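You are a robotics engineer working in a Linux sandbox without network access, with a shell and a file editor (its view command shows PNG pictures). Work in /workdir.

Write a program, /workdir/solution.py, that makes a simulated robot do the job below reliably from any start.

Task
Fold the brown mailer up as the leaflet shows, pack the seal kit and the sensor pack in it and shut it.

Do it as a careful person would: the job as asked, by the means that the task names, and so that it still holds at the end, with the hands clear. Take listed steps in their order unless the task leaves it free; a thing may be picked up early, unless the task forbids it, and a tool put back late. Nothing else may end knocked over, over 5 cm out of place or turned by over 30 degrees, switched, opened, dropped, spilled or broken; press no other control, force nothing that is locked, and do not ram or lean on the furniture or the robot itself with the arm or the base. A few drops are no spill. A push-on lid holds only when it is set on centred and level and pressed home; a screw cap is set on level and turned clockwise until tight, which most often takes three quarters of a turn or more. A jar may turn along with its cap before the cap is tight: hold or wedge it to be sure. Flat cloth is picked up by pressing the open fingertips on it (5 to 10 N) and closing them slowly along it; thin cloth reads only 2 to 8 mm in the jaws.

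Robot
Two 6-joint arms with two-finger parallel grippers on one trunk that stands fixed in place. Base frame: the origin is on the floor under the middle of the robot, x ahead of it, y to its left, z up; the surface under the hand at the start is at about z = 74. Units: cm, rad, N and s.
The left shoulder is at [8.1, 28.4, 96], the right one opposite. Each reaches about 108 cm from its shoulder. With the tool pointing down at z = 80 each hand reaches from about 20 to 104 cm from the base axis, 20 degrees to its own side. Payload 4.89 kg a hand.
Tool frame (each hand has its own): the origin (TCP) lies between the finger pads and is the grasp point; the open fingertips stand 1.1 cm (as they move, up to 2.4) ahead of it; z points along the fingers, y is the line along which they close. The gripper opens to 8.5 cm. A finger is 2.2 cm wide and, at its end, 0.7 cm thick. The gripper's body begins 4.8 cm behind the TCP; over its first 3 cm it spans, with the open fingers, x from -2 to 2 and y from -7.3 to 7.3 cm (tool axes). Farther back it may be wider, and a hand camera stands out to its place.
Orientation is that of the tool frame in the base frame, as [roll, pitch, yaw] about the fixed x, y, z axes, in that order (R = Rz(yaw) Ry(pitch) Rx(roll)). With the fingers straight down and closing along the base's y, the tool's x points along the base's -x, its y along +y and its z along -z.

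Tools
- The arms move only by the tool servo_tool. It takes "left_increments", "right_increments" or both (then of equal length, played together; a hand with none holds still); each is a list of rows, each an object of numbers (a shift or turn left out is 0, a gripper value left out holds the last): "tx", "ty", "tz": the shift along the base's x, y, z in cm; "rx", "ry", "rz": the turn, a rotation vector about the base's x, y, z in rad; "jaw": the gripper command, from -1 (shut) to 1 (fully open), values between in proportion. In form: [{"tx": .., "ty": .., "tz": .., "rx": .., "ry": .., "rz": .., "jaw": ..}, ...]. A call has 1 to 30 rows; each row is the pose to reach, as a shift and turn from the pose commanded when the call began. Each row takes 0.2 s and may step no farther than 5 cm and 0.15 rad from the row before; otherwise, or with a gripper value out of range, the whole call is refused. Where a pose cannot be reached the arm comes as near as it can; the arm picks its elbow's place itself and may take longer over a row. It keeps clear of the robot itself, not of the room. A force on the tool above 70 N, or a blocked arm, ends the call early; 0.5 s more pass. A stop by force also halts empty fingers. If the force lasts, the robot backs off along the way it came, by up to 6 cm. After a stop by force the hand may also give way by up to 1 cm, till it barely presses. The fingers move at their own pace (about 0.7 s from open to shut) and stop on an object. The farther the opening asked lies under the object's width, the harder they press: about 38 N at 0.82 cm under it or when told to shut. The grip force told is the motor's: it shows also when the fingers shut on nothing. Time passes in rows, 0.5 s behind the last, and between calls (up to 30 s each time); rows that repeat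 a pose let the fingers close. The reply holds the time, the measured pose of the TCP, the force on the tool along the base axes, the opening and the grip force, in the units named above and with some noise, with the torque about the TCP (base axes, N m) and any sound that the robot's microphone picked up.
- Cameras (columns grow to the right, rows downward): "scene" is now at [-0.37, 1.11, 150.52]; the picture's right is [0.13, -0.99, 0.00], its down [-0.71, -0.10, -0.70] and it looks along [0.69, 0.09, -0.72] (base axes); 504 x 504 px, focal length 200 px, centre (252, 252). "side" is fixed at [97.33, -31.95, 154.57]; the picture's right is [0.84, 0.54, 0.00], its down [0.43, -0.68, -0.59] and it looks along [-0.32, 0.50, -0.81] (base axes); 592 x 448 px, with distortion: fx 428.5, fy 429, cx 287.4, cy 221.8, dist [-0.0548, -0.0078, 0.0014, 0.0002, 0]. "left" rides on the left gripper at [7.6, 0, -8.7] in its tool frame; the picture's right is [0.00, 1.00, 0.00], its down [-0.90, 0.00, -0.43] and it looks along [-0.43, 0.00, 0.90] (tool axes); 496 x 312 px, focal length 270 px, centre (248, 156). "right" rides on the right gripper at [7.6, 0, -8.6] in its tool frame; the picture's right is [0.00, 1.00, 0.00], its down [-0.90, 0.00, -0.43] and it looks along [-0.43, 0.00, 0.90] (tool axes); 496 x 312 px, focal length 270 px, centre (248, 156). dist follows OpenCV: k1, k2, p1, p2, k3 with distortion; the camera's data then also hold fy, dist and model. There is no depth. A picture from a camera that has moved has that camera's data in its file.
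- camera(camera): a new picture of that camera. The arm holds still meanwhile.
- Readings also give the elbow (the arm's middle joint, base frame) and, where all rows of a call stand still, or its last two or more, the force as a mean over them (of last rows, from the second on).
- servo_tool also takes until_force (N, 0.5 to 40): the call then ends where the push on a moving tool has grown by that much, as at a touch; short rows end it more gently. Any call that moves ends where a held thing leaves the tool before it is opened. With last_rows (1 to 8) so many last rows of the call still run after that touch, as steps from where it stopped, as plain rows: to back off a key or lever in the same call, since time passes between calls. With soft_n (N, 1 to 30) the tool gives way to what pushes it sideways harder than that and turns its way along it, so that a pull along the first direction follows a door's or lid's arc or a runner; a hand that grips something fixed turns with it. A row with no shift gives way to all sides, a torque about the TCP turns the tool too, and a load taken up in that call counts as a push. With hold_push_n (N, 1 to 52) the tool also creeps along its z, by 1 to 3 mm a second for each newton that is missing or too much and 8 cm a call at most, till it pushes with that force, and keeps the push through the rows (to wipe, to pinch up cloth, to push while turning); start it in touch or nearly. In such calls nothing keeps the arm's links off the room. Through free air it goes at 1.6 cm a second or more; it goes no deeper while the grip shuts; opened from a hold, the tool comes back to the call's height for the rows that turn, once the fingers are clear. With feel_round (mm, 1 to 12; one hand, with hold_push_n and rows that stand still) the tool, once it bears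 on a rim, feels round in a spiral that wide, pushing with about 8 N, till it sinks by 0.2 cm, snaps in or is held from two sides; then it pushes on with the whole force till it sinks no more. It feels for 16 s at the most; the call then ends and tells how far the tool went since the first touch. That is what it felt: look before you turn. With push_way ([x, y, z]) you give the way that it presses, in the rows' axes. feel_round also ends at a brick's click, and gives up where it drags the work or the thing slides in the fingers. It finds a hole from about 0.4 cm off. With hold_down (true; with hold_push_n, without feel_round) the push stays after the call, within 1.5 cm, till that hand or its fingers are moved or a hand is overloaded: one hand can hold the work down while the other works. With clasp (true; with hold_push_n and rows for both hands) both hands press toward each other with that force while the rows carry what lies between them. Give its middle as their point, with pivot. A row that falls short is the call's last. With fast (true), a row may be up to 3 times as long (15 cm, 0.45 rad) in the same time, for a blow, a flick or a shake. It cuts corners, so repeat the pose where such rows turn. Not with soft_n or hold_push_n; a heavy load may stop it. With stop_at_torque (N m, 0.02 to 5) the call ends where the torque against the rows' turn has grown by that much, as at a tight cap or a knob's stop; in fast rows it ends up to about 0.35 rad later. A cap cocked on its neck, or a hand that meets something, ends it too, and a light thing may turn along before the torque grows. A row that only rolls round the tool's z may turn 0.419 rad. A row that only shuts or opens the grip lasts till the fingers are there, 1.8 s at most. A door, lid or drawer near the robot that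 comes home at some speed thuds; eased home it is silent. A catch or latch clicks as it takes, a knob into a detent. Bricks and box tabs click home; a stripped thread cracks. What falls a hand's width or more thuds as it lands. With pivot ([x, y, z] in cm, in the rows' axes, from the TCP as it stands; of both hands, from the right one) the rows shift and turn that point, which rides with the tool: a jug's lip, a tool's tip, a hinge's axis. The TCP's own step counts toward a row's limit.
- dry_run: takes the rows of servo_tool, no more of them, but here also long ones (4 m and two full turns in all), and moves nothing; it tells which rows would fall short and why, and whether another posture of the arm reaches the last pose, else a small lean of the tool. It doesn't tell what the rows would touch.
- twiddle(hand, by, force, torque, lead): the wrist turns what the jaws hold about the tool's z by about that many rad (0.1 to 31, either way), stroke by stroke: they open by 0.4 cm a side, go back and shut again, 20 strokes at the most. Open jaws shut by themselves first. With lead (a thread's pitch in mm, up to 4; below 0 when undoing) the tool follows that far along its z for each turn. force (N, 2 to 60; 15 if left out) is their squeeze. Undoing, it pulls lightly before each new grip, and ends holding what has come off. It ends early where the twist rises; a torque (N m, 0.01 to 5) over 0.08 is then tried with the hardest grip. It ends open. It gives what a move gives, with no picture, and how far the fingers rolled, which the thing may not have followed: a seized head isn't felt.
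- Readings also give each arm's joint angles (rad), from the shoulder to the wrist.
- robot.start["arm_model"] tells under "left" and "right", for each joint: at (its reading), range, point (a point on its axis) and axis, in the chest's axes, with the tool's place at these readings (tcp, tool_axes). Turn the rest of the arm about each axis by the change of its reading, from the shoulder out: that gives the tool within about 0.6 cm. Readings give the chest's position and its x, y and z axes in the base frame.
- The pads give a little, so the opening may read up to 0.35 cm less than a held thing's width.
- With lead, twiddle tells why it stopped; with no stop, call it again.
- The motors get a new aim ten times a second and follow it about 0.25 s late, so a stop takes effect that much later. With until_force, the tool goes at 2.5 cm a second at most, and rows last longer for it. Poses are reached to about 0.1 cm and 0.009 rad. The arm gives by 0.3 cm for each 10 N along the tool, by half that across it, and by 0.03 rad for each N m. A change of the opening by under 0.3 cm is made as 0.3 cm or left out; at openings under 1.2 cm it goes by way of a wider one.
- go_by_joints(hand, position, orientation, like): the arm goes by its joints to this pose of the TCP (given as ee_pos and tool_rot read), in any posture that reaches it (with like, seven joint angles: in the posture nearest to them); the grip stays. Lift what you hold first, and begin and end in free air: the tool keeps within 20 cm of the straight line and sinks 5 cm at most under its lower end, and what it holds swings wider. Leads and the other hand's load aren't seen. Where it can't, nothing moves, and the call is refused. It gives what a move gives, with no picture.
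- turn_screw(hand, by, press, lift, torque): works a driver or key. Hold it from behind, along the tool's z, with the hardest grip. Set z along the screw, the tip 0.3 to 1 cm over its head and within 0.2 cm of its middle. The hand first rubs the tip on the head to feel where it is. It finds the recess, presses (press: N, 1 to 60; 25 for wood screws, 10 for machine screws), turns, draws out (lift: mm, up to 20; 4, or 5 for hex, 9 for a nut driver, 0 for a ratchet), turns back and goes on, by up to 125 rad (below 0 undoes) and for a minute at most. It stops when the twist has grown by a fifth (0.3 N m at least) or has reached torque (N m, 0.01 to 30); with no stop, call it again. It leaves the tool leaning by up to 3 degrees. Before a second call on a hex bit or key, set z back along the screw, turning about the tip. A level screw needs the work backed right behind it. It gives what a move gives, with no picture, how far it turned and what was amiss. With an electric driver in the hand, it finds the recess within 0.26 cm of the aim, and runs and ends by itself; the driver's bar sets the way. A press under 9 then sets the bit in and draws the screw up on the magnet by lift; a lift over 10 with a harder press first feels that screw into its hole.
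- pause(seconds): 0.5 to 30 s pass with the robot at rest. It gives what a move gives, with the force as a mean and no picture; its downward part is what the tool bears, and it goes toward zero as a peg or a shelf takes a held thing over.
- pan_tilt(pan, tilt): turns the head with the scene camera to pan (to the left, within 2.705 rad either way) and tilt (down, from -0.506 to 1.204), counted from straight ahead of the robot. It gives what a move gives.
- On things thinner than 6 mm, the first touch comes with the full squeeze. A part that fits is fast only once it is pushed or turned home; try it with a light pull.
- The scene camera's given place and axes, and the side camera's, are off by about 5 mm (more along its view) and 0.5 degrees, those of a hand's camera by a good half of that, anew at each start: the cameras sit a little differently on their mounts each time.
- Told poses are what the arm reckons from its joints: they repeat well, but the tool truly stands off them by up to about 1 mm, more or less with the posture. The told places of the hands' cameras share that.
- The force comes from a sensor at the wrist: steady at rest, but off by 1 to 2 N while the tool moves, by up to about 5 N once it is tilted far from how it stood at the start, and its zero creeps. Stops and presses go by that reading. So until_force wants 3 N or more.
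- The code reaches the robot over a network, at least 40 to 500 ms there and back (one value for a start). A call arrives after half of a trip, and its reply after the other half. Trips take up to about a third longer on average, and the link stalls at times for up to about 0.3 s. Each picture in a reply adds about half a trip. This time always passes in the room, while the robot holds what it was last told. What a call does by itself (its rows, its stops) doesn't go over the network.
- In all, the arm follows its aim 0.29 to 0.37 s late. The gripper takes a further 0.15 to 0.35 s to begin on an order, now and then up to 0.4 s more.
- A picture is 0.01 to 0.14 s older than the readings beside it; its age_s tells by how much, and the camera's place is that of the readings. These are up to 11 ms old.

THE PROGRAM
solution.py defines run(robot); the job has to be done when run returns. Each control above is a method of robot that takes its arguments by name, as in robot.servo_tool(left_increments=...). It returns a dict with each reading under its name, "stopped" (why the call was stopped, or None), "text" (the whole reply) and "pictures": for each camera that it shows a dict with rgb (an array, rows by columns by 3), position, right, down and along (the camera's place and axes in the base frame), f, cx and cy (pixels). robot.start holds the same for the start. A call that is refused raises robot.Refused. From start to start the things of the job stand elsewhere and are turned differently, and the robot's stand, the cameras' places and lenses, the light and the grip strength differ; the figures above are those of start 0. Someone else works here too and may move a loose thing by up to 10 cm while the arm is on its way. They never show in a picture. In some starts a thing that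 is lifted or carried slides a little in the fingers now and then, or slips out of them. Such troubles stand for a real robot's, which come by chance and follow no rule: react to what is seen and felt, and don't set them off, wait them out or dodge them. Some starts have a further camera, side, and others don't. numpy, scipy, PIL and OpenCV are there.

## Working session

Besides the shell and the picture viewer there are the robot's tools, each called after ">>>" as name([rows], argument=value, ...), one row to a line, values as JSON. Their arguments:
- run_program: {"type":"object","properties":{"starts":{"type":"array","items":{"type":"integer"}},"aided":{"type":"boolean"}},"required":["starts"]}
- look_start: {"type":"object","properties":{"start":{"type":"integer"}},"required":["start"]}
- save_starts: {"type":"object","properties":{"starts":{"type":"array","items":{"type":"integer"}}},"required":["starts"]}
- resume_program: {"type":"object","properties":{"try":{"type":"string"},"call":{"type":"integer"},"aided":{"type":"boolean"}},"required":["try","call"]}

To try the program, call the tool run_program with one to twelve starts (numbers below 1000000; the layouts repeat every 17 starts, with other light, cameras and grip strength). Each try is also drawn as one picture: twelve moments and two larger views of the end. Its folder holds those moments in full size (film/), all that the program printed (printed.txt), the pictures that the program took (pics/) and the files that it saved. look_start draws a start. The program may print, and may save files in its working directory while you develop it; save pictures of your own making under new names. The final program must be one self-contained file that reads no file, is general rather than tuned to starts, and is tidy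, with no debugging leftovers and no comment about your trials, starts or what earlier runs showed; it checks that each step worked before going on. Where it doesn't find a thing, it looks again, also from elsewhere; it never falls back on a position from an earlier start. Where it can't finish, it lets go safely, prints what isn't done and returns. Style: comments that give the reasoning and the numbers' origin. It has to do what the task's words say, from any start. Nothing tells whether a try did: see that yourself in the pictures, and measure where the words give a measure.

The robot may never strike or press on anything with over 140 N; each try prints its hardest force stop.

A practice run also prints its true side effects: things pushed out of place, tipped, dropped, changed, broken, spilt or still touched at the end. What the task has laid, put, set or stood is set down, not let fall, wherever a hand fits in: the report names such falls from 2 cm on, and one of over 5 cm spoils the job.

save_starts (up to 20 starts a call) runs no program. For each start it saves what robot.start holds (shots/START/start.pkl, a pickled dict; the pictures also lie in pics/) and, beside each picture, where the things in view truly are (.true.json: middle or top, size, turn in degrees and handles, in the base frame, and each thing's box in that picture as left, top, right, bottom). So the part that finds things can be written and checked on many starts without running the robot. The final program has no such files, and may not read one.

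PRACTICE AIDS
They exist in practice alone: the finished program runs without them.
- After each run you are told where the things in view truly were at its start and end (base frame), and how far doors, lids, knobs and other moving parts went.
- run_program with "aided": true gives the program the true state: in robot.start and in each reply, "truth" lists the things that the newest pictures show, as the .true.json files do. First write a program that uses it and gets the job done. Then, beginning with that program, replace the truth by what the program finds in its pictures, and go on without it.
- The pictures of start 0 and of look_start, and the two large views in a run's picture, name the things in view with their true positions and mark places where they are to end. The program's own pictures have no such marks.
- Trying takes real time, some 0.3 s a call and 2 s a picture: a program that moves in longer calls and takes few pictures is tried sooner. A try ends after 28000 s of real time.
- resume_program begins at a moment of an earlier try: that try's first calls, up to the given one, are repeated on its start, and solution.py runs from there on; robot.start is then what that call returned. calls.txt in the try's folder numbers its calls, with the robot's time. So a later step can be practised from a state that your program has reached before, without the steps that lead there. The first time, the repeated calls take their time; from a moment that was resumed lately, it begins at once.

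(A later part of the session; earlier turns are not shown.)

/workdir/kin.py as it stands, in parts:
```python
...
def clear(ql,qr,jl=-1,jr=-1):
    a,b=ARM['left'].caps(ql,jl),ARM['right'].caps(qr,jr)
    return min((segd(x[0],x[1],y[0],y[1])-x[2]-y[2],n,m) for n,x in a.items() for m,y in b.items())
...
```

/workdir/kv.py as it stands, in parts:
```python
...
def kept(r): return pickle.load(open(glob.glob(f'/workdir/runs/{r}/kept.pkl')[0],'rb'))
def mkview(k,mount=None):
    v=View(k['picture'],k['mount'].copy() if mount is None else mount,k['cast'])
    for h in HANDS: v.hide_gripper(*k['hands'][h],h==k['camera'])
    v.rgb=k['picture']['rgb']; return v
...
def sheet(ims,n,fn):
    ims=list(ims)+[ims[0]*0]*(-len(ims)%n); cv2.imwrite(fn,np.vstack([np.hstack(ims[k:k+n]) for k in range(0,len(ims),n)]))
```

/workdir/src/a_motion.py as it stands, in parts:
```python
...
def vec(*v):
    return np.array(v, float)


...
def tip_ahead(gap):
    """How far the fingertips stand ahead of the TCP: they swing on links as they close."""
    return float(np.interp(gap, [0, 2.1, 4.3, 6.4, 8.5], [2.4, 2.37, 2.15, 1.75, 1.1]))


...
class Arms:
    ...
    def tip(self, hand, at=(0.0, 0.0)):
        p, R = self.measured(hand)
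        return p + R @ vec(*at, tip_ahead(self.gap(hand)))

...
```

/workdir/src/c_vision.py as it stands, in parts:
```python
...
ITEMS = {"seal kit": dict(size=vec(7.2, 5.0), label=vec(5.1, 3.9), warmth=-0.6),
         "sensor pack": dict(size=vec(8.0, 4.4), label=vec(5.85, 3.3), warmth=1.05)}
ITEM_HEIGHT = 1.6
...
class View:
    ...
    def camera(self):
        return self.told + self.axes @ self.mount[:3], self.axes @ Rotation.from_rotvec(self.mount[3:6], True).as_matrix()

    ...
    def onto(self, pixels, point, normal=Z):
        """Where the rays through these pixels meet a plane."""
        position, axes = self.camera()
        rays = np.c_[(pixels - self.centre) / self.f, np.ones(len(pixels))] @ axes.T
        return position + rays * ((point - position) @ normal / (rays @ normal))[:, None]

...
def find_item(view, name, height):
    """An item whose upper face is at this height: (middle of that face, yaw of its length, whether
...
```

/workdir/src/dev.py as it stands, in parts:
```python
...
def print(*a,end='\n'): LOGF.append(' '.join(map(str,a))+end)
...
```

View /workdir/start0/pics/000_scene.png

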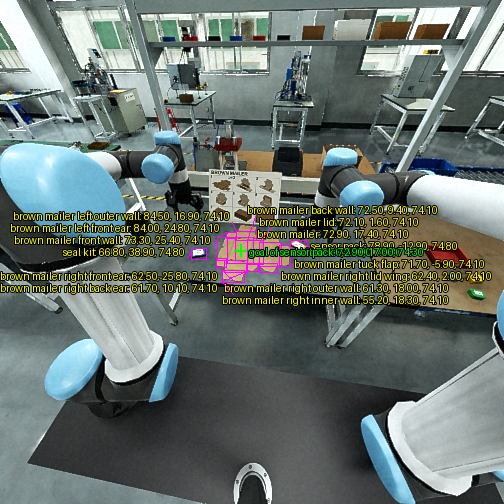

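```bash
cd /workdir && cp -r src src_bak3 && cat runs/*/log.txt runs/*/printed.txt 2>/dev/null | grep -E "STOP|SHORT" | sed -E 's/^.*(STOP|SHORT)/\1/; s/[0-9]+(\.[0-9]+)?/N/g' | cut -c1-150 | sort | uniq -c | sort -rn | head -20; echo; grep -H "heard" runs/03*/log.txt | sed 's/.*runs.//' | cut -c1-80 | head -30; echo; tail -22 runs/030_start8/log.txt | cut -c1-170; echo; tail -12 runs/030_start6/log.txt | cut -c1-190; echo; grep -A14 "== fold_tray" runs/030_start7/log.txt | cut -c1-140
```

```text
      3 STOP stopped in row N (right hand): the held thing left the tool; the commanded pose is now the measured one
      2 STOP stopped in row N (right hand): the force on the tool changed by as much as was asked; the commanded pose now lies on the row's line, as far along
      2 STOP stopped in row N (left hand): the held thing left the tool; the commanded pose is now the measured one
      1 STOP stopped in row N (right hand): the force on the tool passed its limit at N N (the readings are from after the stop) (hand on the other arm); the 
      1 STOP stopped in row N (left hand): the force on the tool passed its limit at N N (the readings are from after the stop); the commanded
      1 STOP stopped in row N (left hand): the force on the tool changed by as much as was asked; the commanded pose now lies on the row's line, as far along 
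      1 SHORT left  row N (row N: joint N at its end (N is at the shoulder); short by N cm and N rad)

030_start4/log.txt:244 heard click, click
030_start4/log.txt:292 heard click, click
030_start5/log.txt:227 ht; 228 heard click, click
030_start5/log.txt:282 heard click, click
030_start6/log.txt:221 heard click, click
030_start7/log.txt:215 heard click, click
030_start7/log.txt:263 heard click, click
030_start9/log.txt:249 heard click, click
030_start9/log.txt:297 heard click, click
031_start6/log.txt:14 heard click, click

204 side 50 l[-16.08  -0.01   6.59] F[-0.1  0.2  1.3] M[-0.1 -0. ] -1 F86 B86 Lid2 lG7 lfe90 lbe88 lO44 lW8 lI7 rfe90 rbe90
205 side 80 l[-11.46  -0.03   8.9 ] F[0.2 0.3 2. ] M[-0.1 -0. ] -1 F86 B86 Lid2 lG7 lfe90 lbe88 lO76 lW7 lI6 rfe90 rbe90
206 side 100 l[-8.16 -0.01  8.94] F[-0.6  0.7  1.6] M[-0.1 -0. ] -1 F86 B86 Lid2? lG6 lfe90 lbe90 lO90 lW14 lI11 rfe90 rbe90
209 side off l[-20.92  -0.03   5.82] F[ 1.5 -0.2  1.6] M[-0.1 -0. ] -1 F86 B86 lG6? lfe90 lbe88? lO50 rfe90 rbe90
211 SEEN t595 [66.5 -2.8] -89.1 err [0.23 0.05] 0.5 q0.90 F89/86
213 upright l[-13.18  -0.52   7.5 ] F[-0.5 -0.2 -0.1] M[-0.2 -0. ] -1 F86 B86 lG6 lfe90 lbe89 lO86 lW2 lI2 rfe90 rbe90
214 level l[-8.41 -0.48  5.27] F[-0.7  1.   3.3] M[-0.2 -0. ] -1 F86 B86 lG6 lfe90 lbe90 lO90 lW80 lI11 rfe90 rbe90
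216 creased l[-8.09 -0.46  4.6 ] F[ 0.5 -0.8  2.3] M[-0.2  0.1] -1 F86 B86 lG6 lfe90 lbe90 lO90 lW96 lI9 rfe90 rbe90
217 down l[-7.17 -0.48  3.28] F[ 0.4 -0.7  2.8] M[-0.2  0.1] -1 F86 B86 lG6 lfe90 lbe90 lO90 lW98 lI28 rfe90 rbe90
218 ht; 219 close 3.32 1.7 l[-7.47 -0.44  2.65] F[-0.2 -0.2  3.9] M[-0.2  0.1] -1 F86 B86 lG6 lfe90 lbe90 lO90 lW99 lI41 rfe90 rbe90
220 close 2.48 4.0 l[-7.91 -0.42  2.42] F[-3.5 -1.6  6.3] M[-0.2  0.1] -1 F86 B86 lG6 lfe90 lbe90 lO90 lW99 lI55 rfe90 rbe90
221 ht; 222 ht; 223 close 2.25 3.5 l[-8.05 -0.53  2.21] F[-1.2  0.2  0.2] M[-0.2  0.1] 0 F86 B86 lG6 lfe90 lbe90 lO90 lW98 lI61 rfe90 rbe90
224 close 2.08 14.4 l[-8.17 -0.53  2.21] F[ 4.1  2.4 -0.6] M[-0.2  0.1] 0 F86 B86 lG6 lfe89 lbe89 lO89 lW94 lI68 rfe90 rbe90
225 close 1.85 17.9 l[-8.3  -0.51  2.25] F[ 6.  -1.  -0.1] M[-0.2  0.1] 0 F86 B86 lG6 lfe89 lbe89 lO89 lW85 lI81 rfe90 rbe90
226 shut 1.47 28.8 l[-8.42 -0.49  2.32] F[-0.4 -2.5  2.7] M[-0.2  0.1] 0 F86 B86 lG6 lfe89 lbe89 lO90 lW74 lI97 rfe90 rbe90
227 open l[-8.44 -0.51  2.37] F[ 1.5 -0.5  0.3] M[-0.2  0.1] 0 F86 B86 lG6 lfe89 lbe89 lO88 lW78 lI80 rfe90 rbe90
228 up l[-8.45 -0.5   8.4 ] F[-0.2 -0.5 -0.5] M[-0.2  0.1] 0 F86 B86 lG6 lfe88 lbe88 lO52 lW58 lI50 rfe90 rbe90
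231 rim l[-8.38 -0.48  5.87] F[ 1.6 -2.3 15.5] M[-0.2  0.1] 0 F86 B86 lG6 lfe89 lbe90 lO39 lW64 lI60 rfe90 rbe90
232 up l[-8.48 -0.57  8.2 ] F[ 0.7 -0.3 -0.8] M[-0.2  0.1] 0 F86 B86 lG6 lfe88 lbe88 lO42 lW58 lI50 rfe90 rbe90
234 SEEN t650 [66.6 -2.7] -89.4 err [ 0.14 -0.02] -0.0 q0.69 lO89/42 lW90/58 lI90/50
239 SEEN t659 [66.4 -3. ] -89.2 err [ 0.02 -0.05] 0.0 q0.82 lO99/42 lW90/58 lI90/50
TROUBLE dev: lO is 41.6

262 close 2.16 14.2 r[ 8.17 -0.52  2.3 ] F[0.  1.5 0.1] M[0.2 0.1] -0 F88 B88 lG8? lfe89 lbe89 lO90 lW86 lI93 rfe89 rbe89 rO89 rW98 rI61
263 close 2.08 22.7 r[ 8.18 -0.52  2.3 ] F[-4.4  2.1 -1.4] M[0.2 0.1] -0 F88 B88 lG8? lfe89 lbe89 lO90 lW86 lI93 rfe89 rbe89 rO89 rW96 rI65
264 shut 1.96 28.6 r[ 8.27 -0.52  2.3 ] F[-2.5  1.3  1.9] M[0.2 0.1] -0 F88 B88 lG8? lfe89 lbe89 lO90 lW86 lI93 rfe89 rbe89 rO89 rW91 rI72
265 open r[ 8.36 -0.61  2.38] F[-1.9 -1.   0.3] M[0.2 0.1] -0 F88 B88 lG8? lfe89 lbe89 lO90 lW86 lI93 rfe89 rbe89 rO89 rW92 rI64
266 up r[ 8.45 -0.53  8.31] F[ 0.2 -1.5 -0.7] M[0.2 0.1] -0 F88 B88 lG8? lfe89 lbe89 lO90 lW86 lI93 rfe89 rbe89 rO89? rW59 rI38
269 rim r[ 8.74 -0.6   6.08] F[ 6.2 -4.5  6.6] M[0.2 0.1] -0 F88 B88? lG8? lfe89 lbe89 lO90 lW86 lI93 rfe89 rbe89 rO39 rW92 rI21
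270 up r[ 8.46 -0.61  8.85] F[ 1.2 -2.4  0.8] M[0.2 0.1] -0 F88 B88 lG8? lfe89 lbe89 lO90 lW86 lI93 rfe89 rbe89? rO58 rW53 rI21
271 STOP stopped in row 5 (left hand): the force on the tool passed its limit at 81 N (the readings are from after the stop); the commanded
272 SEEN t756 [69.5 -4.5] -92.4 err [ 0.99 -0.  ] -0.1 q0.52 lW90/86 lI90/93 rO89/58 rW90/53 rI90/12
274 SEEN t761 [69.5 -3.4] -92.3 err [-0.14 -0.05] 0.1 q0.83 lO94/90 lW90/86 lI90/93 rO95/49 rW90/53 rI90/12
279 SEEN t769 [69.5 -3.4] -92.0 err [-0.06 -0.  ] 0.3 q0.77 lW90/86 lI90/93 rO91/49 rW90/24 rI90/12
TROUBLE dev: rO is 49.3

272 == fold_tray M[61.0, -2.7, 74.1] -90.0 F89? B89? lG8 lfe89 lbe89? lO90 lW85 lI94 rfe89 rbe90? rO90 rW82 rI98
277 seal kit [79.5 40.9] 180 True err [-0.03 -0.07] -0 z74.8
280 gripped 4.91 12.8 M[61.0, -2.7, 74.1] -90.0 F89? B89? lG8 lfe89? lbe89 lO90 lW85 lI94 rfe89 rbe90 rO90 rW82 rI98
281 JUMP seal kit [79.6, 40.9, 74.8] 180.0 -> [61.4, 17.4, 75.8] -180.0 [array([61., 17., 77.]), array([ 55., -36., 105.])]
282 JUMP seal kit [61.4, 17.4, 75.8] -180.0 -> [61.4, -0.9, 82.1] -180.0 [array([61., -1., 84.]), array([ 55., -36., 105.])]
283 in hand [-0.05 -0.11  1.15] True True M[61.0, -2.7, 74.1] -90.0 F89 B89 lG8 lfe89 lbe89 lO90 lW85 lI94 rfe89? rbe90? rO90? rW82 rI98
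283 seal kit [61.3 -1. ] 0 True err [-0.11 -0.09] 0 z82.1
285 JUMP seal kit [61.5, -0.9, 82.0] -180.0 -> [61.5, -0.9, 75.1] -180.0 [array([61., -1., 77.]), array([ 55., -36., 105.])]
285 set down -0.03 M[61.0, -2.7, 74.1] -90.0 F89 B89 lG8? lfe89 lbe89 lO90 lW85 lI94 rfe89? rbe90 rO90 rW82 rI98
290 JUMP seal kit [61.5, -0.9, 75.1] -180.0 -> [61.5, 1.3, 75.1] 178.0 [array([61., -3., 77.]), array([ 55., -36., 105.])]
293 seal kit [-3.8  0.5] 178 True err [-0.09 -0.13] 0 z75.1
293 sensor pack not seen
300 sensor pack [ 79.6 -40.9] 0 True err [-0.05  0.06] 0 z74.8
303 gripped 4.35 12.9 M[61.0, -2.7, 74.1] -90.0 F89? B89 lG8 lfe89 lbe89? lO90 lW85 lI94? rfe89 rbe90 rO90 rW82 rI98
304 JUMP sensor pack [79.6, -41.0, 74.8] 0.0 -> [63.0, -22.8, 74.8] -5.0 [array([ 55.,  36., 106.]), array([ 61., -23.,  78.])]
```

```bash
cd /workdir && cat > inhand.py <<'E'
from kv import *
got=[]
sim.DIMS=lambda n,s:got.append(s)
for run in ['027_start2','028_start2']+[f'030_start{i}' for i in (4,5,7,9)]:
    for k in kept(run):
        c=k['camera']
        if c=='scene': continue
        p,R,g=k['hands'][c]
        for n in ITEMS:
            if abs(g-ITEMS[n]['size'][1])<.3:
                v=mkview(k); tip=p+R@vec(0,0,tip_ahead(g)); got.clear()
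                h=tip[2]+ITEM_HEIGHT-.45
                s=find_item(v,n,h); t=k['truth'][n]
                if not s: print(run,n,None); continue
                sc=ITEMS[n]['label']/got[0] if got else None
                cam=v.camera()[0]
                print(run,k['n'],n,s[2],'scale',np.round(sc,3),'plain err',s[0]-np.array(t['centre'])-.8*Z,'scaled err',cam+(s[0]-cam)*sc[1]-np.array(t['centre'])-.8*Z,'yaw',round(s[1]),t['yaw'],t['tilt'])
E
python3 inhand.py
```

```text
027_start2 14 seal kit True scale [0.98 1.  ] plain err [ 0.08 -0.1   0.03] scaled err [ 0.06 -0.1   0.05] yaw 0 -180.0 0
027_start2 35 sensor pack True scale [0.99 1.  ] plain err [ 0.   -0.05  0.  ] scaled err [-0.   -0.05  0.01] yaw 0 0.0 0
030_start4 312 seal kit True scale [0.98 1.01] plain err [-0.04 -0.09  0.02] scaled err [ 0.05 -0.09 -0.07] yaw 1 0.0 0
030_start4 335 sensor pack True scale [0.98 1.  ] plain err [0.15 0.05 0.05] scaled err [0.12 0.05 0.08] yaw 0 0.0 0
030_start5 302 seal kit True scale [0.98 1.  ] plain err [ 0.03 -0.01  0.05] scaled err [-0.   -0.01  0.08] yaw 179 180.0 0
030_start5 335 sensor pack True scale [0.97 0.99] plain err [-0.1   0.02 -0.03] scaled err [-0.19  0.02  0.05] yaw 179 -1.0 0
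030_start7 283 seal kit True scale [0.99 0.99] plain err [-0.11 -0.09 -0.06] scaled err [-0.15 -0.09 -0.02] yaw 0 -180.0 0Traceback (most recent call last):
  File "/workdir/inhand.py", line 17, in <module>
    print(run,k['n'],n,s[2],'scale',np.round(sc,3),'plain err',s[0]-np.array(t['centre'])-.8*Z,'scaled err',cam+(s[0]-cam)*sc[1]-np.array(t['centre'])-.8*Z,'yaw',round(s[1]),t['yaw'],t['tilt'])
                                    ~~~~~~~~^^^^^^
    return _wrapfunc(a, 'round', decimals=decimals, out=out)
    return _wrapit(obj, method, *args, **kwds)
    result = getattr(arr, method)(*args, **kwds)
TypeError: unsupported operand type(s) for *: 'NoneType' and 'float'
```

```bash
cd /workdir && cat > inhand2.py <<'E'
from kv import *
ims=[]
for run in ['030_start4','030_start7']:
    for k in kept(run):
        c=k['camera']
        if c=='scene': continue
        p,R,g=k['hands'][c]
        for n in ITEMS:
            if abs(g-ITEMS[n]['size'][1])<.3:
                ims.append(np.ascontiguousarray(k['picture']['rgb'][...,::-1])); print(run,k['n'],n,k['truth'][n],p+R@vec(0,0,tip_ahead(g)))
sheet(ims,2,'/tmp/ih.png')
E
python3 inhand2.py; tail -6 runs/030_start7/log.txt | cut -c1-200
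```

```text
030_start4 312 seal kit {'centre': [62.3, -0.6, 82.0], 'yaw': 0.0, 'now': None, 'pivot': None, 'tilt': 0} [62.18 -0.58 81.67]
030_start4 335 sensor pack {'centre': [62.1, -4.7, 82.0], 'yaw': 0.0, 'now': None, 'pivot': None, 'tilt': 0} [62.14 -4.62 81.7 ]
030_start7 283 seal kit {'centre': [61.4, -0.9, 82.1], 'yaw': -180.0, 'now': None, 'pivot': None, 'tilt': 0} [61.34 -0.88 81.69]
030_start7 306 sensor pack {'centre': [62.8, -5.1, 81.0], 'yaw': -5.0, 'now': None, 'pivot': None, 'tilt': 0} [61.39 -4.95 81.74]
303 gripped 4.35 12.9 M[61.0, -2.7, 74.1] -90.0 F89? B89 lG8 lfe89 lbe89? lO90 lW85 lI94? rfe89 rbe90 rO90 rW82 rI98
304 JUMP sensor pack [79.6, -41.0, 74.8] 0.0 -> [63.0, -22.8, 74.8] -5.0 [array([ 55.,  36., 106.]), array([ 61., -23.,  78.])]
305 JUMP sensor pack [63.0, -22.8, 74.8] -5.0 -> [62.8, -5.1, 81.0] -5.0 [array([ 55.,  36., 106.]), array([61., -5., 84.])]
306 in hand [-0.25 -0.11  1.15] False True M[61.6, -1.6, 74.1] -84.0 F89 B89 lG8? lfe89? lbe89? lO90? lW85 lI94 rfe89 rbe90 rO90 rW82 rI98
306 sensor pack [61.1 -5.1] 175 False err [-1.66  0.04] -0 z81.0
TROUBLE slip
```

View /tmp/ih.png

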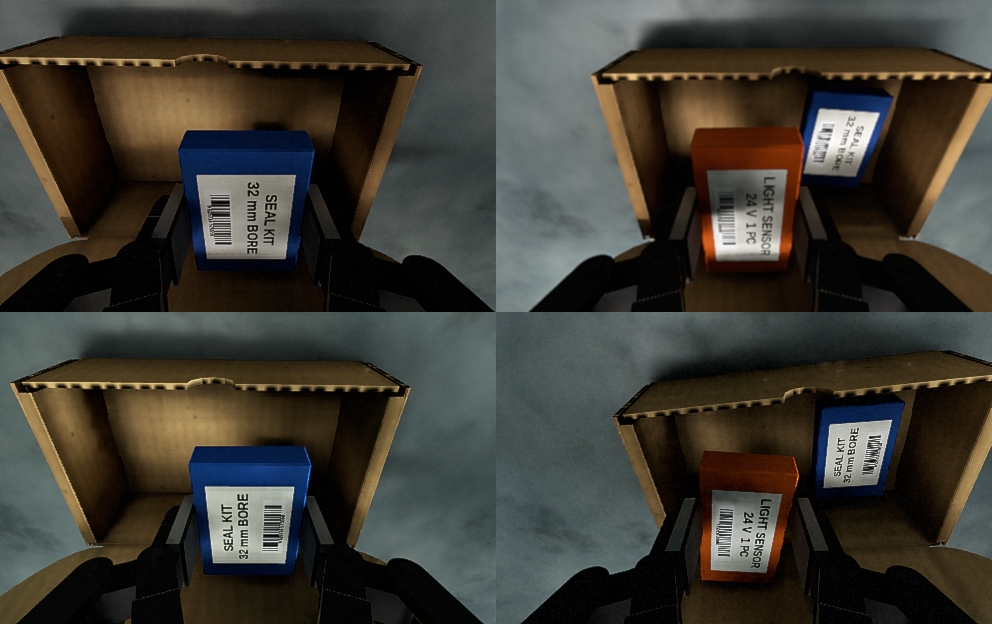

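```bash
cd /workdir && cat > inhand3.py <<'E'
from kv import *
k=[k for k in kept('030_start7') if k['n']==306][0]; v=mkview(k); n='sensor pack'; item=ITEMS[n]
p,R,g=k['hands'][k['camera']]; tip=p+R@vec(0,0,tip_ahead(g)); h=tip[2]+1.15
colour=v.warmth/item['warmth']
mask=cv2.morphologyEx((colour>.6).astype(np.uint8),cv2.MORPH_CLOSE,np.ones((3,3)))
cs,l=cv2.findContours(mask,cv2.RETR_CCOMP,cv2.CHAIN_APPROX_SIMPLE)
for c,q in zip(cs,l[0]):
    hull=cv2.convexHull(c)
    if q[3]>=0 and cv2.contourArea(hull)>500:
        flat=v.onto(hull[:,0].astype(float),h*Z)[:,:2].astype(np.float32); r=cv2.minAreaRect(flat); print(r,cv2.contourArea(flat)/r[1][0]/r[1][1])
im=np.dstack([mask*255,(colour>1)*255,np.clip(colour*120,0,255)]).astype(np.uint8)
cv2.imwrite('/tmp/ih.png',cv2.resize(im[100:300,130:370],None,fx=3,fy=3,interpolation=cv2.INTER_NEAREST))
print(v.rgb[262:272,240],colour[262:272,240])
E
python3 inhand3.py
```

```text
((65.09517669677734, -4.39273738861084), (1.7476147413253784, 3.7451512813568115), 28.542675018310547) 0.7037117577957284
((61.65095520019531, -5.108437538146973), (2.9316608905792236, 5.386570930480957), 85.74209594726562) 0.9832724419002867
[[52 15  1]
 [54 18  4]
 [51 17  3]
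 [43 10  1]
 [42  8  1]
 [40  8  2]
 [35  6  2]
 [19  0  0]
 [ 5  0  0]
 [ 7  3  4]] [1.81 1.72 1.76 1.78 1.76 1.66 1.52 1.28 0.75 0.42]
```

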